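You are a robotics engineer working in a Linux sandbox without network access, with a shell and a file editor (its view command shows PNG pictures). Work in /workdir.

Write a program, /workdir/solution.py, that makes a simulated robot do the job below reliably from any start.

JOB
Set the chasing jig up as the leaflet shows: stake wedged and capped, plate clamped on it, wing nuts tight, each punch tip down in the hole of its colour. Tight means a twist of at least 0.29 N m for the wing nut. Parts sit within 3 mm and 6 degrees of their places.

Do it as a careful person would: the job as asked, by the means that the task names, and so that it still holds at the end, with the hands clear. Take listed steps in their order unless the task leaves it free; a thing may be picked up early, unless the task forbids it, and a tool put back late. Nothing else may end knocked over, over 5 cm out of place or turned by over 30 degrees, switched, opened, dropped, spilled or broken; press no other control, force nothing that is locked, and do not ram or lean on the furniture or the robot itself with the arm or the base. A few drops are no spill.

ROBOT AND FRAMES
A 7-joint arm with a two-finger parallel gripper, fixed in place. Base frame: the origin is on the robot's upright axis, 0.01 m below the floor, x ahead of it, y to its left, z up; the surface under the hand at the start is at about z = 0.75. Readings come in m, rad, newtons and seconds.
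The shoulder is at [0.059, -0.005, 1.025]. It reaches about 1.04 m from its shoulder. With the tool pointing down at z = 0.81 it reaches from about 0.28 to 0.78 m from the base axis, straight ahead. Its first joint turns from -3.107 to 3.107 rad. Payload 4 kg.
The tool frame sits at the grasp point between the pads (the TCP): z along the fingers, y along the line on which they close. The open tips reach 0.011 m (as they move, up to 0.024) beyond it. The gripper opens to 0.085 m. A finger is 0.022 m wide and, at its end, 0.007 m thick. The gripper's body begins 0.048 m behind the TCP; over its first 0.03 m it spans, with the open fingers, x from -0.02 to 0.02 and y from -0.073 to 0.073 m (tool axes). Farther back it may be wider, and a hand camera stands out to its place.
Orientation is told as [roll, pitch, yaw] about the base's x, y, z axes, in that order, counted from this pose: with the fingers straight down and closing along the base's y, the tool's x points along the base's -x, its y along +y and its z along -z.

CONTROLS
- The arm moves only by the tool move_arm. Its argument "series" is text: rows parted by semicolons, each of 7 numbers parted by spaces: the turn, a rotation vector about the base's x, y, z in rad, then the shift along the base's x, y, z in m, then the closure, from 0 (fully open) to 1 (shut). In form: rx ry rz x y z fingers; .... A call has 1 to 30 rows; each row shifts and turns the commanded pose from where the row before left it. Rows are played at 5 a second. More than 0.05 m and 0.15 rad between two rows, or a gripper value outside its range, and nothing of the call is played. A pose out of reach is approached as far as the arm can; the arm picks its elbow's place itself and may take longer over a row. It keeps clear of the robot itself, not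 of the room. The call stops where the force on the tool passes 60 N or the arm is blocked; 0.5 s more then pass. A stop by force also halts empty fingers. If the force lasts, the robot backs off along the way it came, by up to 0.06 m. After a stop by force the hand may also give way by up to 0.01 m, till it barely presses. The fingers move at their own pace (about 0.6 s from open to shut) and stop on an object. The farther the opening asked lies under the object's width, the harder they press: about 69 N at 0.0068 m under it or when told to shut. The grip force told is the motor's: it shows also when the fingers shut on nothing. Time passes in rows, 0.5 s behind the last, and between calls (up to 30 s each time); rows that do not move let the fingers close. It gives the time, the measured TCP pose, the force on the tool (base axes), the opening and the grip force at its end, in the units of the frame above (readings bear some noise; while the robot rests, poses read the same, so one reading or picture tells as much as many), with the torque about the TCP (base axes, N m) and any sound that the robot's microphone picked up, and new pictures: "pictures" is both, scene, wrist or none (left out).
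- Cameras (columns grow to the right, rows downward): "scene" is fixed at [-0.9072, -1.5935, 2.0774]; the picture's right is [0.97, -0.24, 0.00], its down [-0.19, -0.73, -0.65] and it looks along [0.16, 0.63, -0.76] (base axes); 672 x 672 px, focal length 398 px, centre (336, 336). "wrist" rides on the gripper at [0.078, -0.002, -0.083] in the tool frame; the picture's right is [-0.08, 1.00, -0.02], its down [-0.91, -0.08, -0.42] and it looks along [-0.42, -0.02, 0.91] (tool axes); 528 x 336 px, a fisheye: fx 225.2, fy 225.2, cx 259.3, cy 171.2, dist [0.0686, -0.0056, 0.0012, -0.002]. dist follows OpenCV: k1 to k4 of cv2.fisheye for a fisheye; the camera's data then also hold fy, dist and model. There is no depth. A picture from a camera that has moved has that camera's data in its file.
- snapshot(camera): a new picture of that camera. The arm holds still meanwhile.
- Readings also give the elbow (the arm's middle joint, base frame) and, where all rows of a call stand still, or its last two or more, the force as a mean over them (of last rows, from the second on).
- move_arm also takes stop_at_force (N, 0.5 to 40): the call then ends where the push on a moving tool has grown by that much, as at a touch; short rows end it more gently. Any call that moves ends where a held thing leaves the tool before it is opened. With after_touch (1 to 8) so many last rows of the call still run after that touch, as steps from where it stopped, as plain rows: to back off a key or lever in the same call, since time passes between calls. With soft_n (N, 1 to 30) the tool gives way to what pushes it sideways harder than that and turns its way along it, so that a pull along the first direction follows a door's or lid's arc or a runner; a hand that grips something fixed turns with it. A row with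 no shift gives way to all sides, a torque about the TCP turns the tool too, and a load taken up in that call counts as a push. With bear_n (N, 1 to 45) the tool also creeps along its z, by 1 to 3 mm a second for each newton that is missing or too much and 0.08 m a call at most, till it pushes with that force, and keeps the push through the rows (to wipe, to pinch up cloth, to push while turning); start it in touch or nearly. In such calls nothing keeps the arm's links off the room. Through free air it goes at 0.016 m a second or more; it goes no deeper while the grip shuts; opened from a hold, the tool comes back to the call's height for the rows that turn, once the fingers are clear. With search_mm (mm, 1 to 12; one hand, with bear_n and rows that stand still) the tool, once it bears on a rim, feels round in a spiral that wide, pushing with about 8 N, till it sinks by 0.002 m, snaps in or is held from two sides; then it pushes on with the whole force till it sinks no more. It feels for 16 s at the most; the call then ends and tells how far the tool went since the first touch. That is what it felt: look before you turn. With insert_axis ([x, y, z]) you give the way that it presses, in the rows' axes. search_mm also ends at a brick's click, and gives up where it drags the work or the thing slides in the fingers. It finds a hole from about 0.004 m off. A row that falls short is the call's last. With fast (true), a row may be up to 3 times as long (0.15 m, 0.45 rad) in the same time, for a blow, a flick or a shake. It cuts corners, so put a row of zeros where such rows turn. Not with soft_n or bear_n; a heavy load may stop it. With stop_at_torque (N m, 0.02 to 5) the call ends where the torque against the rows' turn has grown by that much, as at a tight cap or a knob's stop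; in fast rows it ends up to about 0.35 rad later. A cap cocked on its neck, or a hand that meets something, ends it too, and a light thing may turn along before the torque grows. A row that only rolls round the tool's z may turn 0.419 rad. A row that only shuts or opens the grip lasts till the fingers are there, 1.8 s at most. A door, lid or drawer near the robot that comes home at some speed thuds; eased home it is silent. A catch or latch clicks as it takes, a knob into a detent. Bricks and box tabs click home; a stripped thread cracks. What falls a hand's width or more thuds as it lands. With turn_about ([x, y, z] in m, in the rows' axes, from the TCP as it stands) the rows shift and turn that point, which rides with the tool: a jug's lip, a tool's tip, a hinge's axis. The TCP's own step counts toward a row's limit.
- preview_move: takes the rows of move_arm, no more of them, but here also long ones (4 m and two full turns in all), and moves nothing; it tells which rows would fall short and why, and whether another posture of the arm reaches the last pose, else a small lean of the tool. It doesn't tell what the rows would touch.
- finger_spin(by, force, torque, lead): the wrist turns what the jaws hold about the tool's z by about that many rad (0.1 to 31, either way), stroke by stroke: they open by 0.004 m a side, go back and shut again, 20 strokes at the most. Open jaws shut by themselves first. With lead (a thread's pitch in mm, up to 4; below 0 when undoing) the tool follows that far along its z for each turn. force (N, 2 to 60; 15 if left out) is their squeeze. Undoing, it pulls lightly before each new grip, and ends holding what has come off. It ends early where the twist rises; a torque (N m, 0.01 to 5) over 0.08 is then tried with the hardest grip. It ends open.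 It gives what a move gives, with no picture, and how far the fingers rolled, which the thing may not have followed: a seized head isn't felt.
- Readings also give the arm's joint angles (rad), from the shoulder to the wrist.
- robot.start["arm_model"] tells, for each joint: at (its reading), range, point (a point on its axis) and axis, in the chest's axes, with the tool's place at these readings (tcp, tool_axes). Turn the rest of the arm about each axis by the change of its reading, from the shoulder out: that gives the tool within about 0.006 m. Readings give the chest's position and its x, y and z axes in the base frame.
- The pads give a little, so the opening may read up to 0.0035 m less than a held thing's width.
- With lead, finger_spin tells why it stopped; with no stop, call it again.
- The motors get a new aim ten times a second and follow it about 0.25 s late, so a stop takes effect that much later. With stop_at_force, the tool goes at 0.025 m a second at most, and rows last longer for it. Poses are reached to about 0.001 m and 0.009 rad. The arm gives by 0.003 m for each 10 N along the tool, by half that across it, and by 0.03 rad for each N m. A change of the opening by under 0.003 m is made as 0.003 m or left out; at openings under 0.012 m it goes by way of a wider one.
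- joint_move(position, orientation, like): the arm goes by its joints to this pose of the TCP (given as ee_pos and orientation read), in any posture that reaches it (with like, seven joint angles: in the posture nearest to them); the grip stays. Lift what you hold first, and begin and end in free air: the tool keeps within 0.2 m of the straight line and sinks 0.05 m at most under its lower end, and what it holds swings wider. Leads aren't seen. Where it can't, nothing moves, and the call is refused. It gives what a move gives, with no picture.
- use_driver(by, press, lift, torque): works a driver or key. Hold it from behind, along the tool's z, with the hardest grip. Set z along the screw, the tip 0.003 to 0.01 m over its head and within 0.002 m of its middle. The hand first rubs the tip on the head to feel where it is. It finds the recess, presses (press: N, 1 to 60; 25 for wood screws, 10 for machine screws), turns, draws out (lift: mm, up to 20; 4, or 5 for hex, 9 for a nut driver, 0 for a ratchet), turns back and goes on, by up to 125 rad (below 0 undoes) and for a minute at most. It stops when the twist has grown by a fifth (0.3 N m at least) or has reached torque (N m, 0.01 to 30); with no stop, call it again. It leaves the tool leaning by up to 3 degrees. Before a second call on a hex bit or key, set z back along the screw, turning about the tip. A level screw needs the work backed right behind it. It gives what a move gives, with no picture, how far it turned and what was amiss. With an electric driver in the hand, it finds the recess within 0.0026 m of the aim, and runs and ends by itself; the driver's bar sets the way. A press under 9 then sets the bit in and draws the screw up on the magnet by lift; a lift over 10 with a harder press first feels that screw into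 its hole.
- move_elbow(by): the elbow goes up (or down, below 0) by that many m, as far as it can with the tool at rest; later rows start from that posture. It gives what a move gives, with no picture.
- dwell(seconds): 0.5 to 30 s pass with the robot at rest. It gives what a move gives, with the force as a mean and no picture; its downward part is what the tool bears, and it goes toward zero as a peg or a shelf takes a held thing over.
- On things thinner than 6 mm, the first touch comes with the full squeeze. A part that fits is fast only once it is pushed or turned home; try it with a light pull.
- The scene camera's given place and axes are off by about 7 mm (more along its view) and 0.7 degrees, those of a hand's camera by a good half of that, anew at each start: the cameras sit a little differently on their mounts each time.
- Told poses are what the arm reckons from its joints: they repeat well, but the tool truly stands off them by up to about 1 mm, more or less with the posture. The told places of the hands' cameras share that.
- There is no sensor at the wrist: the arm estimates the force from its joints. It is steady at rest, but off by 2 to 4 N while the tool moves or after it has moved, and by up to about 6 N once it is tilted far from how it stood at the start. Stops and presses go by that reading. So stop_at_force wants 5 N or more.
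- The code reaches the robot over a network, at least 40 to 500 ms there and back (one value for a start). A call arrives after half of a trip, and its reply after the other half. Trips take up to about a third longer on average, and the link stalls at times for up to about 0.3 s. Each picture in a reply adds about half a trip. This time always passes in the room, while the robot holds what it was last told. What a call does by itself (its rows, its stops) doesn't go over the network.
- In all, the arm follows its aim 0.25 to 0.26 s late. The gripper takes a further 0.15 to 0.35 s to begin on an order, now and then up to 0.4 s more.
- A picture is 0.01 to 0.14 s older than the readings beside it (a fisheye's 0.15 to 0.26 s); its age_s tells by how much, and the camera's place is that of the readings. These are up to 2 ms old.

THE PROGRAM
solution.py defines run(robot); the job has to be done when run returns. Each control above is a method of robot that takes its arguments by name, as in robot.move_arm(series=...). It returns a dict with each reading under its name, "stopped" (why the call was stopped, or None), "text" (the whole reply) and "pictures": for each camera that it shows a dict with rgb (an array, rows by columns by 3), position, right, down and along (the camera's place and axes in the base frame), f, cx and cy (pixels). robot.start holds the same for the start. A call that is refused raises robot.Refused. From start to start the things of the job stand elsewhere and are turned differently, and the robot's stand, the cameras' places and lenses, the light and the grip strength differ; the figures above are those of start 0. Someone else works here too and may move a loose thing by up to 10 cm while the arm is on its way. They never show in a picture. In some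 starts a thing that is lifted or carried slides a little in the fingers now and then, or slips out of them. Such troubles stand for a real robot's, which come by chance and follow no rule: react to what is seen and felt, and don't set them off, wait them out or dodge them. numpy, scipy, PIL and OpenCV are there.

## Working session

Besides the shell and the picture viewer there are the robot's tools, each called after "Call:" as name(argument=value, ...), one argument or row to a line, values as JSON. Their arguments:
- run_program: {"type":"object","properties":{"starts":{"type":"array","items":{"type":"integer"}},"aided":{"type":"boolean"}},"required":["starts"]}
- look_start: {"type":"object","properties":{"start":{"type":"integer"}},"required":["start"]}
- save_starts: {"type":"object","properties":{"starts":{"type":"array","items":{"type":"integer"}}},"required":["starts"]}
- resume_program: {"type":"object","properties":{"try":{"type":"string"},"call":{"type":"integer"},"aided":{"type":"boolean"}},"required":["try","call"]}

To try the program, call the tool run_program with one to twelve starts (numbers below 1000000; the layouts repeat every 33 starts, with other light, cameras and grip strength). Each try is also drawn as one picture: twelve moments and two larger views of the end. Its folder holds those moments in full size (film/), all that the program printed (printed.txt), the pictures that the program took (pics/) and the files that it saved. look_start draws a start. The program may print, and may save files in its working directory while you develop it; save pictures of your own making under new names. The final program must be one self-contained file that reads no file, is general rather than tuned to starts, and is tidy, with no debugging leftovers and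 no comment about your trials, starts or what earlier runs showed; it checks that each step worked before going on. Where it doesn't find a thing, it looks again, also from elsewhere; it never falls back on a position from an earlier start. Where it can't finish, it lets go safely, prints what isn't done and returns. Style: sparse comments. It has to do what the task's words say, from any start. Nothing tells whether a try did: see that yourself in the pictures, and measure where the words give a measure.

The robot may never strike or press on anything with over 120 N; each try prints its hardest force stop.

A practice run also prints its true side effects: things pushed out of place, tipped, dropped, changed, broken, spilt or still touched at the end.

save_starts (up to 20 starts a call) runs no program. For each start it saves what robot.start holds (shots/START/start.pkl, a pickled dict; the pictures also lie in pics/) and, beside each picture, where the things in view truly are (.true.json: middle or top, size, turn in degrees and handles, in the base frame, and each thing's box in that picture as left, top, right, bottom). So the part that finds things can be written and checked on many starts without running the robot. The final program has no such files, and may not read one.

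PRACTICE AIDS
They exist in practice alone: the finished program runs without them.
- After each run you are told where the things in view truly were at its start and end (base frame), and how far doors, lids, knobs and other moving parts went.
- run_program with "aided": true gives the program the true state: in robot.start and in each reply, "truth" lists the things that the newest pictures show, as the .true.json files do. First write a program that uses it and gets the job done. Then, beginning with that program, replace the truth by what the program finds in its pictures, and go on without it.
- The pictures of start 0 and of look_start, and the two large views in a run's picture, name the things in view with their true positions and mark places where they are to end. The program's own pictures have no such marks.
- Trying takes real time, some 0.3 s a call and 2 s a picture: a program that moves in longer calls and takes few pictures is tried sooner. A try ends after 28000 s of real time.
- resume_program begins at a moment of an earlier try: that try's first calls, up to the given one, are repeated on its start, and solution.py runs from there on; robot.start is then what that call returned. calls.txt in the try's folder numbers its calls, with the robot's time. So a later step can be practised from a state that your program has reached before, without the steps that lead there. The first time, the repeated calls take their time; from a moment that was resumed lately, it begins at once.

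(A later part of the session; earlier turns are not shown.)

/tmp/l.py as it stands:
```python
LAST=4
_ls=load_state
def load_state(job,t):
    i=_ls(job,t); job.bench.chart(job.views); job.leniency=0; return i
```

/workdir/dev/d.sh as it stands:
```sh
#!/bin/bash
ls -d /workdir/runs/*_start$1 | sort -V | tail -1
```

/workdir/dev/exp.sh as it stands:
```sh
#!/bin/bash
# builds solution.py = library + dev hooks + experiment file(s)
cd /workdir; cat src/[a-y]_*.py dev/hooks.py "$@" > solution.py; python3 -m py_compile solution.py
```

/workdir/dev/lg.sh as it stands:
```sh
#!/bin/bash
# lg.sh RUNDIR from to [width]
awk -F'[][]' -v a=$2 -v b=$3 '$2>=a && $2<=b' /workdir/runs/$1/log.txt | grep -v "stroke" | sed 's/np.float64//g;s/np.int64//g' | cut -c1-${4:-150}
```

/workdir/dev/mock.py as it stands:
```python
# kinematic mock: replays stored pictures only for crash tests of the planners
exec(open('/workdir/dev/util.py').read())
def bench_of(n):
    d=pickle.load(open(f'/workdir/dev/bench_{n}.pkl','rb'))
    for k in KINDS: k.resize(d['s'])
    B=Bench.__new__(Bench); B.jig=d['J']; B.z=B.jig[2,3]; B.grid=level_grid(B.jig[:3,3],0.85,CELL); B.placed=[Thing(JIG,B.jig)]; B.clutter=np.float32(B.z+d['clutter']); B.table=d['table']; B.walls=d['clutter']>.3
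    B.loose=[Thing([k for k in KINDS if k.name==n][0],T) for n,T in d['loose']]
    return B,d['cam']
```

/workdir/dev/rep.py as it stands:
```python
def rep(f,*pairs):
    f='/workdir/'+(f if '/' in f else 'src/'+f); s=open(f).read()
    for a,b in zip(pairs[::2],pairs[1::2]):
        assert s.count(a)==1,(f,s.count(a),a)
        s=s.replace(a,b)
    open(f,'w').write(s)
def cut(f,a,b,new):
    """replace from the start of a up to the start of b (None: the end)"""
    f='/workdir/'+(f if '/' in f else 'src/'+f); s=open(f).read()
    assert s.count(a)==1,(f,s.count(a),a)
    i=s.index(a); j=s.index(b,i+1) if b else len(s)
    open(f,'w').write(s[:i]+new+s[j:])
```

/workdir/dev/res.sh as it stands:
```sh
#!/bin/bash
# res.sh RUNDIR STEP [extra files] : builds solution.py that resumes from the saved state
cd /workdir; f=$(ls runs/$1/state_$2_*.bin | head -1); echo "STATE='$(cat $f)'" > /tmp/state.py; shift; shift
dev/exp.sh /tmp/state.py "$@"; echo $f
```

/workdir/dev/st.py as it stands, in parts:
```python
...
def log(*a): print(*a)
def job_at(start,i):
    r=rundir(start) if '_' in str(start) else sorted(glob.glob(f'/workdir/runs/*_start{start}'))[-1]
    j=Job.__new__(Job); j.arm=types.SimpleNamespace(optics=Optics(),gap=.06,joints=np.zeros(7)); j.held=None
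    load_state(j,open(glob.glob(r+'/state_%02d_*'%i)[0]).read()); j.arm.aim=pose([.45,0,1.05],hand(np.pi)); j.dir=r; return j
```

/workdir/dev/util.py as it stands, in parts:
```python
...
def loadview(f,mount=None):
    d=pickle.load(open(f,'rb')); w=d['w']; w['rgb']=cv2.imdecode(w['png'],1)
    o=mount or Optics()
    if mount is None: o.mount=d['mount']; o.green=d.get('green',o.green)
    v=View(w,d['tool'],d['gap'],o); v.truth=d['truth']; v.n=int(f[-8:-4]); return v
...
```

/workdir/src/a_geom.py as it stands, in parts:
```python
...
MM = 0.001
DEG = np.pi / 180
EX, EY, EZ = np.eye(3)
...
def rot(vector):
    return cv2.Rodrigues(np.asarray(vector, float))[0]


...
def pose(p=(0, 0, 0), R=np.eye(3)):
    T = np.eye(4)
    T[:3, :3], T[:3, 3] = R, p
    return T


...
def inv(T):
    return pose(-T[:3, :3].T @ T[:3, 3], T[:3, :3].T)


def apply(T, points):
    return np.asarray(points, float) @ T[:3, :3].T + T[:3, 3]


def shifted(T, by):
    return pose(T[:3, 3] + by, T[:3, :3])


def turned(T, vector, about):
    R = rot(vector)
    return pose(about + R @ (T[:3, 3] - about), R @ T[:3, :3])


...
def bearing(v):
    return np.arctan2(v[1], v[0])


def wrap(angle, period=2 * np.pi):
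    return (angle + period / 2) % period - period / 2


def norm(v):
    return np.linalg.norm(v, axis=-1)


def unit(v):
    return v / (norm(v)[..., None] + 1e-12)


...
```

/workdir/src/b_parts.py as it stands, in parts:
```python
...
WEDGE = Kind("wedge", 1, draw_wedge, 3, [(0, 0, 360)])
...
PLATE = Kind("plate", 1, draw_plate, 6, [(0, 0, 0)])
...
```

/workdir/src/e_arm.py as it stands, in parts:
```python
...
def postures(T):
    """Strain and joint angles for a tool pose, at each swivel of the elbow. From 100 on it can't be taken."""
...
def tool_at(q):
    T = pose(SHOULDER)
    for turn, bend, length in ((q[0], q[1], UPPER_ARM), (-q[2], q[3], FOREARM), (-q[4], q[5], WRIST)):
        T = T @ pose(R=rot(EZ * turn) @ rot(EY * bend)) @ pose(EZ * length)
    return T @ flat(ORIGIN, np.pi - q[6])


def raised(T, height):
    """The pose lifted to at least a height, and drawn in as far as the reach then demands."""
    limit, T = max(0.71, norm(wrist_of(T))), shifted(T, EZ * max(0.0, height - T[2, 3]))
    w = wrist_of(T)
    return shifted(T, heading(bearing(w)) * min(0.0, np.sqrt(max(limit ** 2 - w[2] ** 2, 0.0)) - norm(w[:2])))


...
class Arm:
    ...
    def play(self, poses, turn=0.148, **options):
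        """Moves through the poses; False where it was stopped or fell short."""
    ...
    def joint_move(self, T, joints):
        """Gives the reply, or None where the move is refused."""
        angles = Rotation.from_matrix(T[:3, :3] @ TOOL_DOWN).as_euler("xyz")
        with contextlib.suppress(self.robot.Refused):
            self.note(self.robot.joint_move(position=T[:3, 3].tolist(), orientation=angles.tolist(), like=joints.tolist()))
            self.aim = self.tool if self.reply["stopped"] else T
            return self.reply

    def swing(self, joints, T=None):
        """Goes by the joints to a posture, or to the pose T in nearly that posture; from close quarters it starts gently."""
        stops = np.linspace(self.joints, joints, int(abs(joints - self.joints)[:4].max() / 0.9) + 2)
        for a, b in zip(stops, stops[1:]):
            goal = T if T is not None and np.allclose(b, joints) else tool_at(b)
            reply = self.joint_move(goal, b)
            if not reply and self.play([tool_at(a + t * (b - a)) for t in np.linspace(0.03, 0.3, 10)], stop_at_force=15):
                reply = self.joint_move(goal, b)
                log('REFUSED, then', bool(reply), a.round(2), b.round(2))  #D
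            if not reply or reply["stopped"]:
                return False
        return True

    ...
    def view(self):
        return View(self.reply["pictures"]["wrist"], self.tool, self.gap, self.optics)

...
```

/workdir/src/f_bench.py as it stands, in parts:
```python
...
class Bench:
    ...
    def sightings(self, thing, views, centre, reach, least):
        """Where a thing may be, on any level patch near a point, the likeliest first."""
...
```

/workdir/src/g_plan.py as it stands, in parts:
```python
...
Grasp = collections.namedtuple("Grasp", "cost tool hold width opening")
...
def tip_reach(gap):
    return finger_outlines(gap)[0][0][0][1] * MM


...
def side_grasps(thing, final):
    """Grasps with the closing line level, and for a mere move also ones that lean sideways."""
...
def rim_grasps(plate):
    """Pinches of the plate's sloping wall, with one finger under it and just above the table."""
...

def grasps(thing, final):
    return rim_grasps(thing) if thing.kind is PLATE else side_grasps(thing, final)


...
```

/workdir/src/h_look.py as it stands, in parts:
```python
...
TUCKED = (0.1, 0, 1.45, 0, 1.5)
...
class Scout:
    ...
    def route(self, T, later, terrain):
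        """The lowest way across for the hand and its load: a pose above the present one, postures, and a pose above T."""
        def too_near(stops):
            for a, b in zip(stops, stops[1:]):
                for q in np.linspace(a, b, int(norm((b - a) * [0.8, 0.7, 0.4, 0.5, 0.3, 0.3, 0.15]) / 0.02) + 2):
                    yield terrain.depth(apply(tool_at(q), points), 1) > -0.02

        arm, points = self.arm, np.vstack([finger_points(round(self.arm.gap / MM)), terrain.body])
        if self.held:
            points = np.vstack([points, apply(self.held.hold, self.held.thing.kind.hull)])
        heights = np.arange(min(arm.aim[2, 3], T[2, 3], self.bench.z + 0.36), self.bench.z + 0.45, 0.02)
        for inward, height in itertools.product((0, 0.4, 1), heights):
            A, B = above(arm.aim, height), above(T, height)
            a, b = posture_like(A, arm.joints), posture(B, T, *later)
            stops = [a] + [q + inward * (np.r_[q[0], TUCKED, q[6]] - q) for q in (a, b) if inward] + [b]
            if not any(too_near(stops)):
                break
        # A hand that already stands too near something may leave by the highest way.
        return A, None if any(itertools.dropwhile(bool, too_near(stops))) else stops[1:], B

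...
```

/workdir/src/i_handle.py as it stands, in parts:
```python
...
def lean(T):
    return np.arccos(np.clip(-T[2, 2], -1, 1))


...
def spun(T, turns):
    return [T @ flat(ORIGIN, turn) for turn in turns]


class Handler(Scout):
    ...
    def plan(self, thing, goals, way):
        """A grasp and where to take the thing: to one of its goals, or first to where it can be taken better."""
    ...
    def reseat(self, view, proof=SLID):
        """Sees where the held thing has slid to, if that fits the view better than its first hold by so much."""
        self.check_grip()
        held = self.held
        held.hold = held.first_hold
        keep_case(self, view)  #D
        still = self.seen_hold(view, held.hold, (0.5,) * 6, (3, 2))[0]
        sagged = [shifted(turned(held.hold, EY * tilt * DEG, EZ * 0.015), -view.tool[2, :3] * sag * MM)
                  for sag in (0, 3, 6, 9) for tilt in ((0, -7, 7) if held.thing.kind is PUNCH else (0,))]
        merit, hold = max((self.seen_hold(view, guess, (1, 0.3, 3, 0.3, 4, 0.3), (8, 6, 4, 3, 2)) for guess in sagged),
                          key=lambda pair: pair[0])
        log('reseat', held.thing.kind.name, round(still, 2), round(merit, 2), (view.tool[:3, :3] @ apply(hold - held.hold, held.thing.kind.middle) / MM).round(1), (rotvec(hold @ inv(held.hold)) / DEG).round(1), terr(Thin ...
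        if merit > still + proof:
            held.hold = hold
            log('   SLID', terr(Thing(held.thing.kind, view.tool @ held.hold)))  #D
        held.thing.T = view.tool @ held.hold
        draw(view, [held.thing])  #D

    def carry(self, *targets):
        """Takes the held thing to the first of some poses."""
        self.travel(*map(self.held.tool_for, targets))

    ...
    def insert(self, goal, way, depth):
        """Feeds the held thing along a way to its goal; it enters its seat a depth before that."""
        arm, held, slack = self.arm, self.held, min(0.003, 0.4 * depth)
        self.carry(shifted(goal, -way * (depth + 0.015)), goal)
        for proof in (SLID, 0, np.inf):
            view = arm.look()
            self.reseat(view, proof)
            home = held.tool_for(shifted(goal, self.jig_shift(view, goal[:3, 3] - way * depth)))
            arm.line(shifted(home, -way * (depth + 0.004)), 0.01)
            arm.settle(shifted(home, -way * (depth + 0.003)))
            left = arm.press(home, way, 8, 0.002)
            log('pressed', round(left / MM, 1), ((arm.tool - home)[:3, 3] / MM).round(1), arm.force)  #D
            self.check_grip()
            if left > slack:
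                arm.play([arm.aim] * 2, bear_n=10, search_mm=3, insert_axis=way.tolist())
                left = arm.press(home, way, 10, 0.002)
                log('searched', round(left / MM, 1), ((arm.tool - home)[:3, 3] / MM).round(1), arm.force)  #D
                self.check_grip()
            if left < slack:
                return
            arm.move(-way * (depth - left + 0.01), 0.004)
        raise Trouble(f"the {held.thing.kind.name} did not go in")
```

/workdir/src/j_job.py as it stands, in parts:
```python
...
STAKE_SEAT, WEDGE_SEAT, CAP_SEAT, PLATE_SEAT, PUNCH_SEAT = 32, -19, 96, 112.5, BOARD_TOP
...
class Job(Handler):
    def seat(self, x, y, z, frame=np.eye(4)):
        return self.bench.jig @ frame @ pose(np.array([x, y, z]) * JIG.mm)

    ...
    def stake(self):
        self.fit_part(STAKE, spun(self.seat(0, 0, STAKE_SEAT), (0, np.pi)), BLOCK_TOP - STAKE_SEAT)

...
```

```bash
cd /workdir && cat dev/tr.sh dev/st.py; cat dev/hooks.py | head -120; ls runs/048_start122 | head -20; cat dev/plantest.py
```

```text
#!/bin/bash
# tr.sh START sed-range
sed -n "$2" $(/workdir/dev/d.sh $1)/trace.txt | sed -E 's/orientation=[^]]*\] //; s/mean force=[^]]*\] //; s/the force on the tool changed.*got//; s/([0-9]\.[0-9]{4})[0-9]+/\1/g; s/finger_gap/gap/; s/ft_force/F/; s/joint angles/q/; s/grip_force/g/' | cut -c1-${3:-300}
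exec(open('/workdir/dev/util.py').read())
import os,types
os.chdir('/tmp'); exec(open('/workdir/dev/hooks.py').read()); os.chdir('/workdir')
def log(*a): print(*a)
def job_at(start,i):
    r=rundir(start) if '_' in str(start) else sorted(glob.glob(f'/workdir/runs/*_start{start}'))[-1]
    j=Job.__new__(Job); j.arm=types.SimpleNamespace(optics=Optics(),gap=.06,joints=np.zeros(7)); j.held=None
    load_state(j,open(glob.glob(r+'/state_%02d_*'%i)[0]).read()); j.arm.aim=pose([.45,0,1.05],hand(np.pi)); j.dir=r; return j

# ---- dev hooks
import pickle, time
np.set_printoptions(precision=4,suppress=True,linewidth=200)
_log=open('log.txt','w'); _calls=[0]; _truth=[None]
def log(*a): print('[%d]'%_calls[0],*a,file=_log,flush=True)
class Spy:
    def __init__(s,r): s._r=r; s.start=r.start; s.Refused=r.Refused; s._f=open('trace.txt','w'); _truth[0]=r.start.get('truth')
    def __getattr__(s,n):
        f=getattr(s._r,n)
        def g(**k):
            _calls[0]+=1
            try: d=f(**k)
            except s.Refused as e:
                print(_calls[0],n,'REFUSED',e,file=s._f,flush=True); raise
            if d.get('truth'): _truth[0]=d['truth']
            o={a:b for a,b in k.items() if a!='series'}
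            if 'series' in k:
                r=np.array([[float(x) for x in row.split()] for row in k['series'].split(';')]); o['n']=len(r); o['d']=(r[:,3:6].sum(0)*1000).round(1).tolist(); o['g']=round(float(85*(1-r[-1,6])),1)
            skip=('text','truth','pictures','chest position','chest axes','elbow','wrist','scene','time')
            print(_calls[0],n,o,'->',' '.join(f'{a[:12]}={b}' for a,b in d.items() if a not in skip and b is not None),file=s._f,flush=True)
            return d
        return g
_look=Arm.look
def _saved_look(self):
    v=_look(self); v.n=_calls[0]
    w=dict(self.reply['pictures']['wrist']); w['png']=cv2.imencode('.png',w.pop('rgb'))[1]
    pickle.dump(dict(w=w,tool=v.tool,gap=v.gap,mount=v.optics.mount.copy(),green=v.optics.green,truth=self.reply.get('truth')),open('v%04d.pkl'%_calls[0],'wb'))
    return v
Arm.look=_saved_look
def truth(name): return [t for t in _truth[0] or [] if name in t['name']]
def tr(name,near=None):
    L=truth(name)
    if near is not None and L: L=[min(L,key=lambda t:norm(np.array(t['centre'])-near))]
    return [(t['centre'],t['yaw'],t['tilt'],t['foot_top_z']) for t in L]
TN={'keeper':'keeper','stake':'steel','wedge':'wedge','cap':'cap','plate':'plate','dog':'dog','wing nut':'nut','punch stand':'stand','punch':'banded'}
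def terr(t):
    L=[x for x in _truth[0] or [] if TN[t.kind.name] in x['name']]
    if not L: return ''
    x=min(L,key=lambda x:norm(x['centre']-t.middle)); y=yaw_of(t.T) if abs(t.T[2,2])>.7 else bearing(t.T[:3,2])
    return '| err %s yaw %.1f tilt %s %s'%(((t.middle-x['centre'])*1000).round(1),wrap(y-x['yaw']*DEG,np.pi/2)/DEG,x['tilt'],x['name'][:3] if t.kind is PUNCH else '')
def describe(t): return 'rest %d/%d'%(round(np.arccos(np.clip(t.T[2,2],-1,1))/DEG),0 if upright(t.T) else round(np.arctan2(t.T[2,1],-t.T[2,0])/DEG))
def draw(view,things):
    pickle.dump((JIG.mm/MM,[(t.kind.name,t.T) for t in things]),open('d%04d.pkl'%view.n,'wb'))
import zlib,base64,traceback
def save_state(job,i):
    b=job.bench; th=lambda L:[(t.kind.name,{k:v for k,v in vars(t).items() if k!='kind'}) for t in L]
    d=dict(i=i,s=JIG.mm/MM,optics=vars(job.arm.optics),closure=job.arm.closure,job={k:v for k,v in vars(job).items() if k not in('arm','bench','views','held')},
        bench={k:v for k,v in vars(b).items() if k not in('grid','placed','loose')},placed=th(b.placed),loose=th(b.loose),
        views=[({k:x for k,x in vars(v).items() if k in('told','tool','gap','focal','centre','lens','n')},cv2.imencode('.jpg',v.rgb.astype(np.uint8))[1]) for v in job.views])
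    open('state_%02d_%d.bin'%(i,_calls[0]),'wb').write(base64.b64encode(zlib.compress(pickle.dumps(d))))
def load_state(job,text):
    d=pickle.loads(zlib.decompress(base64.b64decode(text))); K={k.name:k for k in KINDS}
    for k in KINDS: k.resize(d['s'])
    def th(L):
        out=[Thing(K[n],v['T']) for n,v in L]
        for t,(n,v) in zip(out,L): vars(t).update(v)
        return out
    vars(job.arm.optics).update(d['optics']); job.arm.closure=d['closure']; vars(job).update(d['job'])
    job.bench=Bench.__new__(Bench); job.bench.grid=level_grid(d['bench']['jig'][:3,3],0.85,CELL); vars(job.bench).update(d['bench']); job.bench.placed=th(d['placed']); job.bench.loose=th(d['loose']); job.views=[]
    for a,j in d['views']:
        v=View.__new__(View); vars(v).update(a); v.rgb=cv2.imdecode(j,1).astype(np.float32); v.optics=job.arm.optics; job.views.append(v)
    if 'ring_colours' in d['job']:
        job.bench.ring_colours=unit(np.array(d['job']['ring_colours']))
        for t in job.bench.loose:
            if t.kind is PUNCH: t.hole=job.bench.hole_for(t,job.views)
    return d['i']
STATE=None

def keep_case(job,view):
    h=job.held
    pickle.dump(dict(s=JIG.mm/MM,kind=h.thing.kind.name,hold=h.hold,ref=getattr(h,'ref',None),n=view.n,others=[(t.kind.name,t.T) for t in job.bench.others(h.thing)]),open('c%04d.pkl'%view.n,'wb'))
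LAST=99
def dev_begin(job,steps):
    return steps[:LAST][load_state(job,STATE) if STATE else 0:]
def dev_step(job,steps):
    i=[n for n,_ in job.steps()].index(steps[0][0])
    if i==1: log('jig',job.bench.jig[:3,3],yaw_of(job.bench.jig)/DEG,JIG.mm/MM)
    if i>1: save_state(job,i)
    log('=====',i,steps[0][0],'t',job.arm.reply['time'],'cpu',round(time.process_time()))
def dev_end(job):
    log('===== end t',job.arm.reply['time'])
    if _truth[0] and hasattr(job,'bench'):
        with contextlib.suppress(Trouble):
            job.arm.jaws(OPEN); job.look_down(apply(job.bench.jig,[0,-.03,.1]),(.3,))
        for t in job.bench.placed[1:]: log('END',t.kind.name,terr(t))
c0054.pkl
calls.txt
d0054.pkl
d0060.pkl
film
film.png
log.txt
pics
printed.txt
solution.py
state_02_32.bin
state_03_60.bin
trace.txt
v0002.pkl
v0004.pkl
v0006.pkl
v0008.pkl
v0010.pkl
v0012.pkl
v0014.pkl
exec(open('/workdir/dev/mock.py').read())
out=[]
def log(*a): out.append(a)
for n in sys.argv[1:]:
    B,cam=bench_of(n); j=Job.__new__(Job); j.bench=B; j.camera=cam; j.shunned=[]; j.held=None; line=[]; t0=time.time()
    S=[(STAKE,spun(j.seat(0,0,STAKE_SEAT),(0,np.pi)),-EZ),(WEDGE,[j.seat(-34,0,45)],B.jig[:3,0]),(CAP,spun(j.seat(0,0,CAP_SEAT),ALL_ROUND),-EZ),(PLATE,spun(j.seat(0,0,PLATE_SEAT),ALL_ROUND),-EZ)]
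    S+=[(DOG,[j.seat(STUD,0,POST_TOP,p)],-EZ) for p in POSTS]+[(NUT,spun(j.seat(STUD,0,STUD_TOP-3,p),ALL_ROUND),-EZ) for p in POSTS]+[(PUNCH,spun(j.seat(*h,PUNCH_SEAT),ALL_ROUND),-EZ) for h in HOLES]
    for k,goals,way in S:
        th=min((t for t in B.loose if t.kind is k),key=lambda t:norm(t.middle-goals[0][:3,3])); s=k.name[:3]
        for i in range(3):
            out.clear()
            try: g,T,fin=j.plan(th,goals,way)
            except TypeError as e: s+=' FAIL'; T=goals[0]; break
            s+=' %s%.1f/%d'%('' if fin else out[-1][1][0].upper(),out[-1][2],round(lean(g.tool)/DEG))+('' if fin else '>%d'%round(lean(T@inv(g.hold))/DEG)); th.T=T if fin or T[2,2]<.5 else resting(k,rot(EZ*yaw_of(T)),np.r_[T[:2,3],B.z])
            th.moves+=1
            if fin: break
        th.T=T; B.loose.remove(th); B.placed.append(th); line+=[s]*(len(s)>11 or 'FAIL' in s or float(s[4:7])>3.2)
    print(n,round(time.time()-t0),'s:',', '.join(line),flush=True)
```

```bash
cd /workdir && grep -h "REFUSED" runs/04[5-8]*/log.txt runs/039*/log.txt | cut -c1-200 | head -30; cat dev/drops.py
```

```text
[169] REFUSED, then True [-0.12  0.78  0.06  1.1  -0.36  1.08 -2.04] [ 0.09  0.5  -0.41  1.68  0.45  0.71  2.56]
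[379] REFUSED, then True [ 0.28  0.52 -0.12  2.35 -1.14  0.71 -0.44] [-0.14  0.86 -0.14  1.64 -0.65  1.25  2.53]
[495] REFUSED, then True [ 0.01  0.84 -0.33  1.91 -0.69  0.93  2.54] [-0.06  0.67  0.    2.08 -1.1   0.81 -0.53]
[274] REFUSED, then True [ 0.12  0.89  0.03  1.24 -0.22  1.06 -1.24] [-0.27  1.    0.    1.57 -1.19  1.1   2.47]
[87] REFUSED, then True [ 0.37  1.03  0.05  0.42 -0.28  1.44 -2.37] [ 1.03  0.4   0.63  1.31  0.15  1.13 -0.08]
[154] REFUSED, then False [1.05 0.85 0.02 0.61 0.78 2.03 2.86] [ 0.16  0.81 -0.06  0.86 -0.1   1.95  1.66]
[174] REFUSED, then True [ 1.09  0.86  0.17  0.53  0.7   2.05 -0.19] [ 0.48  0.82  0.06  0.71  0.14  2.   -1.03]
[177] REFUSED, then True [ 0.48  0.82  0.06  0.71  0.14  2.   -1.03] [-0.12  0.79 -0.04  0.89 -0.43  1.95 -1.88]
[518] REFUSED, then True [-1.48  1.14 -0.15  1.23 -0.56  1.6   2.55] [-1.32  0.64  0.    1.96 -0.84  0.74 -0.85]
[56] REFUSED, then True [ 1.45  0.88  0.19  0.94 -0.39  0.85 -2.67] [ 1.04  0.86 -0.    0.96  0.28  1.76  0.56]
[303] REFUSED, then True [-0.56  1.06 -0.18  1.57 -0.75  1.27  2.6 ] [-0.24  0.68  0.    1.98 -0.92  0.68 -0.84]
[47] REFUSED, then True [ 0.9   0.92 -0.    1.16  0.79  1.1   1.33] [ 0.34  0.8  -0.    1.3  -0.6   0.82 -1.81]
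[128] REFUSED, then False [1.68 0.92 0.03 0.6  0.73 2.05 2.74] [ 0.82  0.89 -0.12  0.85 -0.06  1.94  1.62]
[148] REFUSED, then False [ 1.66  0.92 -0.01  0.61  0.76  2.05 -0.41] [ 0.83  0.88 -0.07  0.85 -0.09  1.97 -1.5 ]
[389] REFUSED, then True [-0.5   0.92 -0.17  1.76 -0.91  0.96  2.54] [-0.33  0.74  0.    2.04 -1.33  0.7  -0.55]
[149] REFUSED, then True [-0.12  0.85 -0.13  0.74  0.26  2.    2.02] [-0.77  0.84 -0.27  0.85 -0.27  1.98  1.19]
[297] REFUSED, then True [-1.06  0.75 -0.01  1.56  0.25  0.85  1.36] [-0.95  1.    0.12  1.56  0.91  1.17 -2.52]
[266] REFUSED, then True [-0.22  0.72  0.    2.14 -1.25  0.73 -0.43] [-0.1   0.95 -0.13  1.67 -0.71  1.15  2.62]
[512] REFUSED, then True [-1.53  0.75  0.33  2.19 -1.37  0.95 -0.27] [-1.55  0.99  0.25  1.63 -1.22  1.21  2.59]
[453] REFUSED, then True [-0.58  1.03 -0.17  1.67 -0.87  1.17  2.62] [-0.23  0.7   0.    1.91 -0.86  0.72 -0.91]
[570] REFUSED, then True [-0.78  0.92  0.03  1.16 -0.22  1.12 -1.15] [-1.16  0.96  0.    1.68 -1.35  1.    2.54]
[264] REFUSED, then True [-1.27  0.8   0.04  1.4  -0.24  0.99 -1.23] [-1.49  0.9   0.27  1.92 -1.6   1.14  2.72]
[358] REFUSED, then True [-0.35  0.86 -0.33  1.87 -0.74  0.91  2.5 ] [-0.05  0.74 -0.    1.87 -0.83  0.98 -0.59]
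[470] REFUSED, then True [ 0.35  0.46 -0.01  2.34 -1.1   0.8  -0.49] [-0.15  0.82 -0.14  1.63 -0.64  1.28  2.5 ]
[592] REFUSED, then True [ 0.02  0.84 -0.32  1.9  -0.69  0.95  2.54] [-0.07  0.66 -0.    2.08 -1.09  0.81 -0.55]
import re,glob,sys,collections
C=collections.defaultdict(list)
for d in sorted(glob.glob('/workdir/runs/*')):
    if int(d.split('/')[-1][:3])<int(sys.argv[1]): continue
    try: L=open(d+'/log.txt').read().splitlines()
    except: continue
    rest=None
    for i,l in enumerate(L):
        m=re.search(r'(slant|sighted).* rest (\S+)',l)
        if m: rest=m.group(2)
        m=re.search(r'gripped (.*?) (-?[\d.]+) ([\d.]+) lean (\d+)',l)
        if m and float(m.group(2))>-3.6:
            nxt=[]
            for x in L[i+1:i+9]:
                if 'gripped' in x or '=====' in x: break
                nxt.append(x)
            nxt=' '.join(nxt); touch='touch' in L[i-1]
            key=(m.group(1),'touch' if touch else ('lying' if m.group(1)=='wing nut' and rest and not rest.startswith('0') else ''))
            C[key].append('DROPPED' in nxt)
            if touch or 'DROPPED' in nxt: print(d[14:],key,rest,m.groups()[1:],L[i-1][6:30] if touch else '','DROP' if 'DROPPED' in nxt else '')
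        if 'SLID' in l and 'punch' not in L[i-1]: print('    ',d[14:],L[i-1][:125],l[13:40])
for k,v in C.items(): print(k,sum(v),len(v))
```

```bash
cd /workdir && grep -E "jig \[|DROPPED" runs/048_start122/log.txt runs/048_start127/log.txt; grep -B8 DROPPED runs/048_start122/log.txt | cut -c1-140; dev/tr.sh 122 '70,82p' 330 | sed 's/torque=[^]]*\]//' | cut -c1-330
```

```text
runs/048_start122/log.txt:[16] jig [0.3917 0.3115 0.7479] 33.39529386389684 1.0814967397500923
runs/048_start122/log.txt:[79] DROPPED wedge at [0.2962 0.3051 0.1953] from [0.118  0.6532]
runs/048_start127/log.txt:[16] jig [0.2425 0.5072 0.7338] 46.480307337263724 0.9787648204786005
runs/048_start127/log.txt:[374] DROPPED wing nut at [0.4645 0.1335 0.0649] from [0.5183 0.1485]
[65] sighted wedge 0.04 1.23 rest 0/0 0 | err [ 0.1 -0.  -0.7] yaw 0.2 tilt 0 
[68]   slant rest 0/0 | err [-0.6  0.7 -0.6] yaw 0.2 tilt 0 
[68] plan wedge 0.36
[71] hover wedge 1.22 [ 0.9 -0.8  0. ] | err [ 0.3 -0.1 -0.6] yaw 0.2 tilt 0 
[73] gripped wedge 0.2 61.1 lean 0
[74] ref [-0.2 -0.   0. ] | err [ 0.1  0.1 -0.7] yaw -0.6 tilt 0 
[78] no way True the held thing left the tool; the commanded pose is now the measured one
[78] TROUBLE the way was not free
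[79] DROPPED wedge at [0.2962 0.3051 0.1953] from [0.118  0.6532]
70 move_arm {'n': 1, 'd': [0.0, 0.0, 0.0], 'g': 28.5} -> ee_pos=[0.1587, 0.6182, 0.8153] F=[0.8, -1.0, 0.4]  gap=0.0288 g=0.1 q=[1.386, 0.962, -0.052, 1.079, 0.045, 1.101, 0.995] joints allow=[4.538, -2.443]
71 move_arm {'pictures': 'wrist', 'n': 1, 'd': [0.0, 0.0, 0.0], 'g': 28.5} -> ee_pos=[0.1587, 0.6182, 0.8152] F=[0.8, -1.1, 0.4]  gap=0.0288 g=0.1 q=[1.386, 0.962, -0.052, 1.079, 0.045, 1.101, 0.995] joints allow=[4.538, -2.443]
72 move_arm {'stop_at_force': 9, 'n': 2, 'd': [0.6, -0.5, -40.0], 'g': 28.5} -> ee_pos=[0.1589, 0.618, 0.7753] F=[0.7, -0.7, 0.6]  gap=0.0288 g=0.1 q=[1.398, 1.012, -0.023, 1.105, 0.019, 1.021, 1.011] joints allow=[4.538, -2.443]
73 move_arm {'n': 1, 'd': [0.0, 0.0, 0.0], 'g': 0.5} -> ee_pos=[0.1589, 0.618, 0.7752] F=[0.7, -0.8, 0.6]  gap=0.0127 g=61.1 q=[1.398, 1.012, -0.023, 1.105, 0.019, 1.021, 1.011] joints allow=[4.538, -2.443]
74 move_arm {'pictures': 'wrist', 'n': 1, 'd': [0.0, 0.0, 0.0], 'g': 0.5} -> ee_pos=[0.1589, 0.618, 0.7752] F=[0.6, -0.8, 0.6]  gap=0.0127 g=60.2 q=[1.398, 1.012, -0.023, 1.105, 0.019, 1.021, 1.011] joints allow=[4.538, -2.443]
75 move_arm {'n': 2, 'd': [0.0, 0.0, 15.0], 'g': 0.5} -> ee_pos=[0.1591, 0.6176, 0.7908] F=[0.8, -1.1, -0.7]  gap=0.0127 g=60.8 q=[1.396, 0.99, -0.026, 1.1, 0.021, 1.051, 1.011] joints allow=[4.538, -2.443]
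76 move_arm {'n': 4, 'd': [0.0, 0.0, 160.0], 'g': 0.5} -> ee_pos=[0.1587, 0.6174, 0.9507] F=[1.6, -0.8, 1.3]  gap=0.0125 g=60.6 q=[1.389, 0.843, -0.051, 0.873, 0.035, 1.426, 1.004] joints allow=[4.363, -2.269]
77 joint_move {'position': [0.2592, 0.4322, 0.9750], 'orientation': [0.0059, -0.0002, -1.6248], 'like': [1.1256, 0.4537, -0.0255, 1.5046, 0.0182, 1.1815, 0.3612]} -> ee_pos=[0.2596, 0.4321, 0.975] F=[1.8, 0.3, 0.5]  gap=0.0125 g=60.4 q=[1.1, 0.457, -0.059, 1.499, 0.035, 1.189, 0.351]
78 joint_move {'position': [0.2439, 0.2141, 0.9503], 'orientation': [3.8514e-05, 0.0040, -2.5598], 'like': [0.8623, 0.0644, -5.5925e-17, 2.1362, 0.0014, 0.9370, -0.2814]} -> stopped=the held thing left the tool; the commanded pose is now the measured one ee_pos=[0.2595, 0.2652, 0.96] F=[1.5, -1.0, 0.1]  
79 move_arm {'n': 3, 'd': [0.0, 0.0, 0.0], 'g': 0.5} -> ee_pos=[0.2595, 0.2657, 0.96] F=[1.5, -0.9, 0.1]  gap=0.0 g=49.2 q=[0.902, 0.159, -0.019, 1.986, -0.002, 0.99, -0.098] joints allow=[2.967, -3.316] heard=thud, thud
80 move_arm {'n': 1, 'd': [0.0, 0.0, 0.0], 'g': 85.0} -> ee_pos=[0.2595, 0.2657, 0.96] F=[1.4, -1.0, 0.1]  gap=0.0853 g=0.1 q=[0.902, 0.159, -0.019, 1.986, -0.002, 0.99, -0.098] joints allow=[2.967, -3.316]
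81 move_arm {'n': 1, 'd': [0.0, 0.0, 40.2], 'g': 85.0} -> ee_pos=[0.2592, 0.2654, 1.0009] F=[2.1, -0.4, -1.1]  gap=0.0853 g=0.2 q=[0.897, 0.106, -0.024, 1.901, -0.002, 1.126, -0.099] joints allow=[2.967, -3.142]
82 joint_move {'position': [0.2189, 0.3238, 1.0001], 'orientation': [0.0, 0.3490, 2.8797], 'like': [1.4107, 0.1869, -5.7920e-17, 1.8722, 0.3823, 1.1480, -1.8425]} -> ee_pos=[0.2187, 0.3238, 0.9997] F=[1.7, -2.4, 0.4]  gap=0.0853 g=0.1 q=[1.349, 0.188, -0.065, 1.869, 0.389, 1.152, -1.841]
```

```bash
cd /workdir && python3 dev/drops.py 20 | grep -E "DROP|^\(" | cut -c1-150
```

```text
029_start3 ('wing nut', 'touch') None ('0.2', '48.2', '20') touch -1.9 [ 0.2 -1.1  1 DROP
036_start39 ('dog', '') 0/0 ('0.1', '73.8', '0')  DROP
036_start39 ('wing nut', 'lying') 90/1 ('-0.0', '73.8', '40')  DROP
039_start100 ('wing nut', 'touch') 90/16 ('0.8', '66.6', '50') touch -0.9 [ 1.5 -1.1  0 DROP
039_start103 ('wing nut', 'lying') 90/0 ('0.2', '74.6', '20')  DROP
039_start109 ('wing nut', 'lying') 90/-1 ('-0.0', '67.2', '50')  DROP
039_start109 ('wing nut', 'touch') 90/18 ('1.6', '67.3', '50') touch -1.2 [-0.8  1.7 -1 DROP
048_start122 ('wedge', '') 0/0 ('0.2', '61.1', '0')  DROP
048_start125 ('wing nut', 'touch') 90/-17 ('1.0', '42.2', '50') touch -1.3 [-1.5 -0.5  0 DROP
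048_start127 ('wing nut', 'touch') 90/-17 ('0.9', '52.1', '50') touch -1.3 [0.7 0.2 3.9] DROP
('stake', '') 0 41
('wedge', '') 1 45
('cap', '') 0 35
('plate', '') 0 46
('dog', '') 1 109
('wing nut', '') 0 124
('wing nut', 'touch') 5 40
('punch', '') 0 138
('wing nut', 'lying') 3 100
```

```bash
cd /workdir && grep -h "REFUSED" runs/0[3-4]*/trace.txt | cut -d' ' -f2- | sed -E 's/[0-9]+\.[0-9]+/N/g' | sort | uniq -c | sort -rn | cut -c1-330 | head; grep -n -B3 -A3 REFUSED runs/048_start126/trace.txt | head -16 | sed -E 's/orientation=[^]]*\] //; s/mean force=[^]]*\] //; s/([0-9]\.[0-9]{3})[0-9]+/\1/g; s/torque=[^]]*\]//; s/ft_force=[^]]*\]//' | cut -c1-260
```

```text
     33 joint_move REFUSED it found no way there; nothing moved
123-123 move_arm {'n': 3, 'd': [0.0, 0.0, 15.0], 'g': 0.0} -> ee_pos=[0.191, 0.531, 0.787]   finger_gap=0.004 grip_force=28.8 joint angles=[1.587, 1.222, -0.225, 0.977, 0.831, 1.616, 2.208] joints allow=[3.665, -0.873]
124-124 move_arm {'n': 30, 'd': [0.0, 0.0, 176.5], 'g': 0.0} -> ee_pos=[0.192, 0.531, 0.964]   finger_gap=0.002 grip_force=27.3 joint angles=[1.585, 0.988, -0.241, 0.883, 0.829, 1.862, 2.416] joints allow=[4.363, -0.698]
125-125 move_arm {'n': 21, 'd': [0.0, 0.0, 123.5], 'g': 0.0} -> ee_pos=[0.192, 0.531, 1.088]   finger_gap=0.002 grip_force=27.7 joint angles=[1.682, 0.92, 0.031, 0.602, 0.73, 2.049, 2.737] joints allow=[5.061, -0.175]
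126:126 joint_move REFUSED it found no way there; nothing moved
127-127 move_arm {'stop_at_force': 15, 'n': 10, 'd': [69.5, -45.1, -55.1], 'g': 0.0} -> ee_pos=[0.262, 0.486, 1.033]   finger_gap=0.002 grip_force=27.3 joint angles=[1.424, 0.916, 0.002, 0.661, 0.482, 2.025, 2.417] joints allow=[5.934, -0.698]
128:128 joint_move REFUSED it found no way there; nothing moved
129-129 move_arm {'n': 3, 'd': [0.0, 0.0, 0.0], 'g': 0.0} -> ee_pos=[0.261, 0.486, 1.032]   finger_gap=0.002 grip_force=27.8 joint angles=[1.424, 0.916, 0.002, 0.663, 0.483, 2.023, 2.416] joints allow=[5.934, -0.698]
130-130 joint_move {'position': [0.192, 0.531, 0.933], 'orientation': [-0.845, -0.006, 1.049], 'like': [1.629, 1.006, -0.122, 0.929, 0.747, 1.778, 2.400]} -> ee_pos=[0.192, 0.531, 0.933]   finger_gap=0.002 grip_force=27.4 joint angles=[1.625, 1.007, -0.133, 0.
131-131 move_arm {'n': 3, 'd': [0.0, 0.0, -120.0], 'g': 0.0} -> ee_pos=[0.192, 0.531, 0.813]   finger_gap=0.002 grip_force=27.0 joint angles=[1.623, 1.173, -0.136, 0.986, 0.763, 1.614, 2.255] joints allow=[3.142, -0.873]
--
143-143 move_arm {'n': 3, 'd': [0.0, 0.0, 15.0], 'g': 0.0} -> ee_pos=[0.199, 0.530, 0.789]   finger_gap=0.003 grip_force=28.5 joint angles=[1.587, 1.216, -0.195, 0.977, 0.813, 1.606, -0.916] joints allow=[2.443, -4.014]
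144-144 move_arm {'n': 30, 'd': [0.0, 0.0, 176.5], 'g': 0.0} -> ee_pos=[0.199, 0.530, 0.965]   finger_gap=0.002 grip_force=27.1 joint angles=[1.581, 0.981, -0.215, 0.888, 0.813, 1.848, -0.709] joints allow=[2.618, -3.84]
145-145 move_arm {'n': 21, 'd': [0.0, 0.0, 123.5], 'g': 0.0} -> ee_pos=[0.2, 0.530, 1.088]   finger_gap=0.002 grip_force=27.4 joint angles=[1.658, 0.915, -0.012, 0.607, 0.761, 2.049, -0.407] joints allow=[2.793, -3.491]
146:146 joint_move REFUSED it found no way there; nothing moved
147-147 move_arm {'stop_at_force': 15, 'n': 10, 'd': [65.4, -48.3, -51.8], 'g': 0.0} -> ee_pos=[0.265, 0.481, 1.036]   finger_gap=0.002 grip_force=26.8 joint angles=[1.407, 0.902, -0.024, 0.679, 0.497, 2.023, -0.73] joints allow=[2.618, -3.84]
148:148 joint_move REFUSED it found no way there; nothing moved
```

```bash
cd /workdir && cat > /tmp/e.py <<'EOF'
exec(open('/workdir/dev/rep.py').read())
rep('src/i_handle.py',
'''        sagged = [shifted(turned(held.hold, EY * tilt * DEG, EZ * 0.015), -view.tool[2, :3] * sag * MM)
                  for sag in (0, 3, 6, 9) for tilt in ((0, -7, 7) if held.thing.kind is PUNCH else (0,))]''',
'''        sagged = [shifted(turned(held.hold, EY * tilt * DEG, EZ * 0.015), -view.tool[2, :3] * sag * MM)
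                  for sag in range(0, 19 if kind in (STAKE, PUNCH) else 10, 3) for tilt in ((0, -7, 7) if kind is PUNCH else (0,))]''',
'''        held = self.held
        held.hold = held.first_hold
''','''        held, kind = self.held, self.held.thing.kind
        held.hold = held.first_hold
''',
'''        """Feeds the held thing along a way to its goal; it enters its seat a depth before that."""
        arm, held, slack = self.arm, self.held, min(0.003, 0.4 * depth)
        self.carry(shifted(goal, -way * (depth + 0.015)), goal)''',
'''        """Feeds the held thing along a way to its goal; it enters its seat a depth before that."""
        arm, held = self.arm, self.held
        # A thing that has sagged in the fingers comes home early.
        slack = 0.003 if held.thing.kind is WEDGE else 0.45 * depth
        self.carry(shifted(goal, -way * (depth + max(slack, 0.015))), goal)''',
'''            if left > slack:
                arm.play''','''            if left > min(slack, 0.003):
                arm.play''')
rep('src/e_arm.py',
'''def raised(T, height):''',
'''def level_way(a, b):
    """Postures between two others that keep the tool on an even arc round the base, as far as the joints allow."""
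    start, end = tool_at(a)[:3, 3], tool_at(b)[:3, 3]
    turn = EZ * wrap(bearing(end) - bearing(start))
    for t in (0.25, 0.5, 0.75):
        q = a + t * (b - a)
        T = pose(rot(turn * t) @ (start + t * (rot(-turn) @ end - start)), tool_at(q)[:3, :3])
        near = [other for cost, other in zip(*postures(T)) if cost < 100 and norm(other - q) < 1]
        yield min(near, key=lambda other: norm(other - q), default=q)


def raised(T, height):''')
rep('src/h_look.py',
'''            stops = [a] + [q + inward * (np.r_[q[0], TUCKED, q[6]] - q) for q in (a, b) if inward] + [b]
''','''            tucked = [q + inward * (np.r_[q[0], TUCKED, q[6]] - q) for q in (a, b)]
            stops = [a, *(tucked if inward else level_way(a, b) if self.held else ()), b]
''')
rep('src/g_plan.py',
'''def grasps(thing, final):
    return rim_grasps(thing) if thing.kind is PLATE else side_grasps(thing, final)
''','''def head_grasps(stake):
    """Pinches of a lying stake's head by its faces, which need no room at its sides."""
    axis, width = stake.T[:3, 2], 22.8 * STAKE.mm
    for y, pitch in itertools.product((axis, -axis), np.arange(-45, 46, 15) * DEG):
        z = rot(axis * pitch) @ unit(axis * axis[2] - EZ)
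        tip = apply(stake.T, EZ * 61.8 * STAKE.mm) - z * 15.5 * STAKE.mm
        tool = pose(tip - z * tip_reach(width), np.c_[np.cross(y, z), y, z])
        yield Grasp(2 + abs(pitch), tool, inv(tool) @ stake.T, width, width + 0.016)


def grasps(thing, final):
    yield from rim_grasps(thing) if thing.kind is PLATE else side_grasps(thing, final)
    if thing.kind is STAKE and abs(thing.T[2, 2]) < 0.4 and not final:
        yield from head_grasps(thing)
''')
EOF
python3 /tmp/e.py; dev/exp.sh; cat dev/util.py | head -40; dev/lg.sh 048_start124 30 70
```

```text
import sys,glob,pickle,functools,time,json
for f in sorted(glob.glob('/workdir/src/[a-y]_*.py')): exec(compile(open(f).read(),f,'exec'))
np.set_printoptions(precision=4,suppress=True,linewidth=160)
def tool_of(d): return pose(d['ee_pos'],Rotation.from_euler('xyz',d['orientation']).as_matrix()@TOOL_DOWN)
def told(w):
    u,_,vt=np.linalg.svd(np.array([w['right'],w['down'],w['along']]).T); return pose(w['position'],u@vt)
def oldview(f,start,mount,gap=0.085):
    st=pickle.load(open(f'/workdir/shots/{start}/start.pkl','rb'))
    X=inv(told(st['pictures']['wrist']))@tool_of(st)
    w=pickle.load(open(f,'rb'))['pictures']['wrist']
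    return View(w,told(w)@X,gap,mount)
def overlay(v,items,z=2,crop=None,mask=False,gain=1):
    im=np.clip(v.rgb*gain,0,255).astype(np.uint8)
    x0=y0=0
    if crop is not None:
        c,h=crop; c=v.project(c); x0=int(np.clip(c[0]-h,0,528-2*h)); y0=int(np.clip(c[1]-h,0,336-2*h)); im=im[y0:y0+2*h,x0:x0+2*h]
    im=cv2.resize(im,None,fx=z,fy=z,interpolation=cv2.INTER_CUBIC)
    for sh,T,s in items:
        i,_=sh.visible(apply(inv(T),v.eye)/s)
        for u in v.project(apply(T,sh.points[i]*s)):
            cv2.circle(im,tuple(np.round(((u-[x0,y0]+.5)*z-.5)*8).astype(int)),7,(0,255,255),-1,cv2.LINE_AA,3)
    if mask:
        cs,_=cv2.findContours((v.clear>0).astype(np.uint8),cv2.RETR_LIST,cv2.CHAIN_APPROX_NONE)
        cv2.polylines(im,[((c-[x0,y0]+.5)*z).astype(np.int32) for c in cs],True,(255,0,255))
    return np.ascontiguousarray(im[::-1,::-1])
def sheet(ims,cols,name='m',labels=None):
    ims=[np.ascontiguousarray(i) for i in ims]
    if labels:
        for i,l in zip(ims,labels): cv2.putText(i,str(l),(3,13),0,0.45,(255,255,0),1)
    while len(ims)%cols: ims.append(ims[0]*0)
    cv2.imwrite(f'/workdir/pics/{name}.png',np.vstack([np.hstack(ims[i:i+cols]) for i in range(0,len(ims),cols)])[:,:,::-1])
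def loadview(f,mount=None):
    d=pickle.load(open(f,'rb')); w=d['w']; w['rgb']=cv2.imdecode(w['png'],1)
    o=mount or Optics()
    if mount is None: o.mount=d['mount']; o.green=d.get('green',o.green)
    v=View(w,d['tool'],d['gap'],o); v.truth=d['truth']; v.n=int(f[-8:-4]); return v
def lastrun(k=1): return sorted(glob.glob('/workdir/runs/*'),key=lambda s:int(s.split('/')[-1].split('_')[0]))[-k]
def rundir(n):
    n=str(n).split('_'); return glob.glob('/workdir/runs/%03d_start%s'%(int(n[0]),n[1] if len(n)>1 else '*'))[0]
def ortho(v,T,half,px=400,grid=5,gain=1):
[33] stock [('punch stand', (1.15)), ('punch', None), ('punch', None), ('punch', (1)), ('punch', (2)), ('plate', (1.1)), ('keeper', (1.04)), ('cap', (
[33] ===== 2 set the stake t 78.5 cpu 59
[35] TROUBLE the stake is not where it was
[37] sighted stake 0.16 0.87 rest 74/-1 0 | err [-0.9 -0.   0.4] yaw -0.3 tilt 73 
[39] sighted stake 0.04 0.92 rest 74/0 0 | err [-0.7  0.1  0.5] yaw 0.2 tilt 73 
[41] sighted stake 0.04 0.92 rest 74/0 0 | err [-0.7  0.1  0.5] yaw 0.2 tilt 73 
[47] REFUSED, then True [ 0.9   0.92 -0.    1.16  0.79  1.1   1.33] [ 0.34  0.8  -0.    1.3  -0.6   0.82 -1.81]
[49]   slant rest 73/0 | err [-0.4 -0.   0.4] yaw 0.1 tilt 73 
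[49] plan stake inf
[49] TROUBLE the stake can't be taken where it lies
[51] sighted stake 0.04 1.0 rest 74/1 0 | err [-0.7  0.2  0.4] yaw 0.2 tilt 73 
[55]   slant rest 74/0 | err [-0.4  0.3  0. ] yaw -0.3 tilt 73 
[55] plan stake inf
[55] TROUBLE the stake can't be taken where it lies
[57] sighted stake 0.04 1.0 rest 74/1 0 | err [-1.   0.4  0.5] yaw 0.2 tilt 73 
[61]   slant rest 74/0 | err [-0.4  0.4  0.3] yaw -0.4 tilt 73 
[61] plan stake inf
[61] TROUBLE the stake can't be taken where it lies
[63] sighted stake 0.04 1.02 rest 74/1 0 | err [-1.   0.2  0.4] yaw 0.1 tilt 73 
[67]   slant rest 74/0 | err [-0.5  0.2  0.1] yaw -0.3 tilt 73 
[67] plan stake inf
[67] TROUBLE the stake can't be taken where it lies
[69] sighted stake 0.04 1.01 rest 74/1 0 | err [-1.  -0.1  0.4] yaw 0.0 tilt 73 
```

```bash
cd /workdir && cat > /tmp/e.py <<'EOF'
exec(open('/workdir/dev/rep.py').read())
rep('src/e_arm.py',
'''        """Goes by the joints to a posture, or to the pose T in nearly that posture; from close quarters it starts gently."""''',
'''        """Goes by the joints to a posture, or to the pose T in nearly that posture; at close quarters it feels its way."""''',
'''            reply = self.joint_move(goal, b)
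            if not reply and self.play([tool_at(a + t * (b - a)) for t in np.linspace(0.03, 0.3, 10)], stop_at_force=15):
                reply = self.joint_move(goal, b)
                log('REFUSED, then', bool(reply), a.round(2), b.round(2))  #D
            if not reply or reply["stopped"]:
                return False
''','''            rows = [*map(tool_at, np.linspace(a, b, 31)[1:-1]), goal]
            while rows and not self.joint_move(goal, b):
                log('REFUSED', len(rows), a.round(2), b.round(2))  #D
                if not self.play(rows[:10], stop_at_force=15):
                    return False
                del rows[:10]
            if self.reply["stopped"]:
                return False
''')
EOF
python3 /tmp/e.py; cat > /tmp/t.py <<'EOF'
exec(open('/workdir/dev/st.py').read())
j=job_at('48_124',2)
st=[t for t in j.bench.loose if t.kind is STAKE][0]
v=[loadview(j.dir+'/v%04d.pkl'%n) for n in (41,43,49)]
tr=[t for t in v[0].truth if 'steel' in t['name']][0]; c=np.array(tr['centre'])
st.T=j.bench.sightings(st,v[:1],c,0.04,0.7)[0].T
t0=time.time()
g,T,fin=j.plan(st,spun(j.seat(0,0,STAKE_SEAT),(0,np.pi)),-EZ)
print(time.time()-t0,g.cost,g.width,lean(g.tool)/DEG,T,fin)
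EOF
python3 /tmp/t.py; echo "LAST=8" > /tmp/l.py; dev/res.sh 048_start124 02 /tmp/l.py
```

```text
sighted stake 0.04 0.92 rest 74/0 0 
plan stake inf
  detour crosswise 4.26
0.23545026779174805 2.2617993877991496 0.024465327634315408 21.797410500556627 [[-0.055  -0.9838 -0.1709  0.6464]
 [ 0.2702 -0.1794  0.946  -0.0179]
 [-0.9612  0.0058  0.2757  0.7579]
 [ 0.      0.      0.      1.    ]] False
runs/048_start124/state_02_33.bin
```

Call:
resume_program(
  try="048_start124",
  call=35,
  aided=true,
)

```text
start 124: the program ran to its end; ended at 492 s after 206 calls; force stops 0; side effects: none; picture: runs/049_start124/film.png
truly, at the start (base frame, m): round steel stake middle [0.504, 0.389, 0.788], turned -90.0 degrees; pale wedge middle [0.377, 0.586, 0.758], turned 46.0 degrees; leather cap middle [0.264, 0.595, 0.757], turned -23.0 degrees; fish scale plate middle [0.079, 0.463, 0.757], turned 120.0 degrees; clamp dog middle [0.533, -0.051, 0.753], turned -161.0 degrees; clamp dog middle [0.595, -0.101, 0.753], turned -59.0 degrees; clamp dog middle [0.233, 0.238, 0.753], turned 91.0 degrees; red banded punch middle [0.748, 0.113, 0.805], turned 84.0 degrees; yellow banded punch middle [0.687, 0.182, 0.805], turned 53.0 degrees; green banded punch middle [0.657, 0.216, 0.805], turned 95.0 degrees; blue banded punch middle [0.718, 0.147, 0.805], turned -37.0 degrees; wing nut middle [0.562, 0.112, 0.756], turned 96.0 degrees; wing nut middle [0.305, 0.106, 0.756], turned -31.0 degrees; punch stand middle [0.703, 0.165, 0.775], turned -49.0 degrees
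truly, at the end (base frame, m): pale wedge middle [0.361, 0.269, 0.805], turned -52.0 degrees; fish scale plate middle [0.376, 0.281, 0.878], turned 68.0 degrees; clamp dog middle [0.533, -0.051, 0.753], turned -161.0 degrees; clamp dog middle [0.595, -0.101, 0.753], turned -59.0 degrees; clamp dog middle [0.233, 0.238, 0.753], turned 91.0 degrees; red banded punch middle [0.748, 0.113, 0.805], turned 84.0 degrees; yellow banded punch middle [0.687, 0.182, 0.805], turned 53.0 degrees; green banded punch middle [0.657, 0.216, 0.805], turned 95.0 degrees; blue banded punch middle [0.718, 0.147, 0.805], turned -37.0 degrees; wing nut middle [0.562, 0.112, 0.756], turned 96.0 degrees; wing nut middle [0.305, 0.106, 0.756], turned -31.0 degrees; stake keeper middle [0.334, 0.504, 0.768], turned -43.0 degrees; punch stand middle [0.703, 0.165, 0.775], turned -49.0 degrees
The chasing jig is set up.
```

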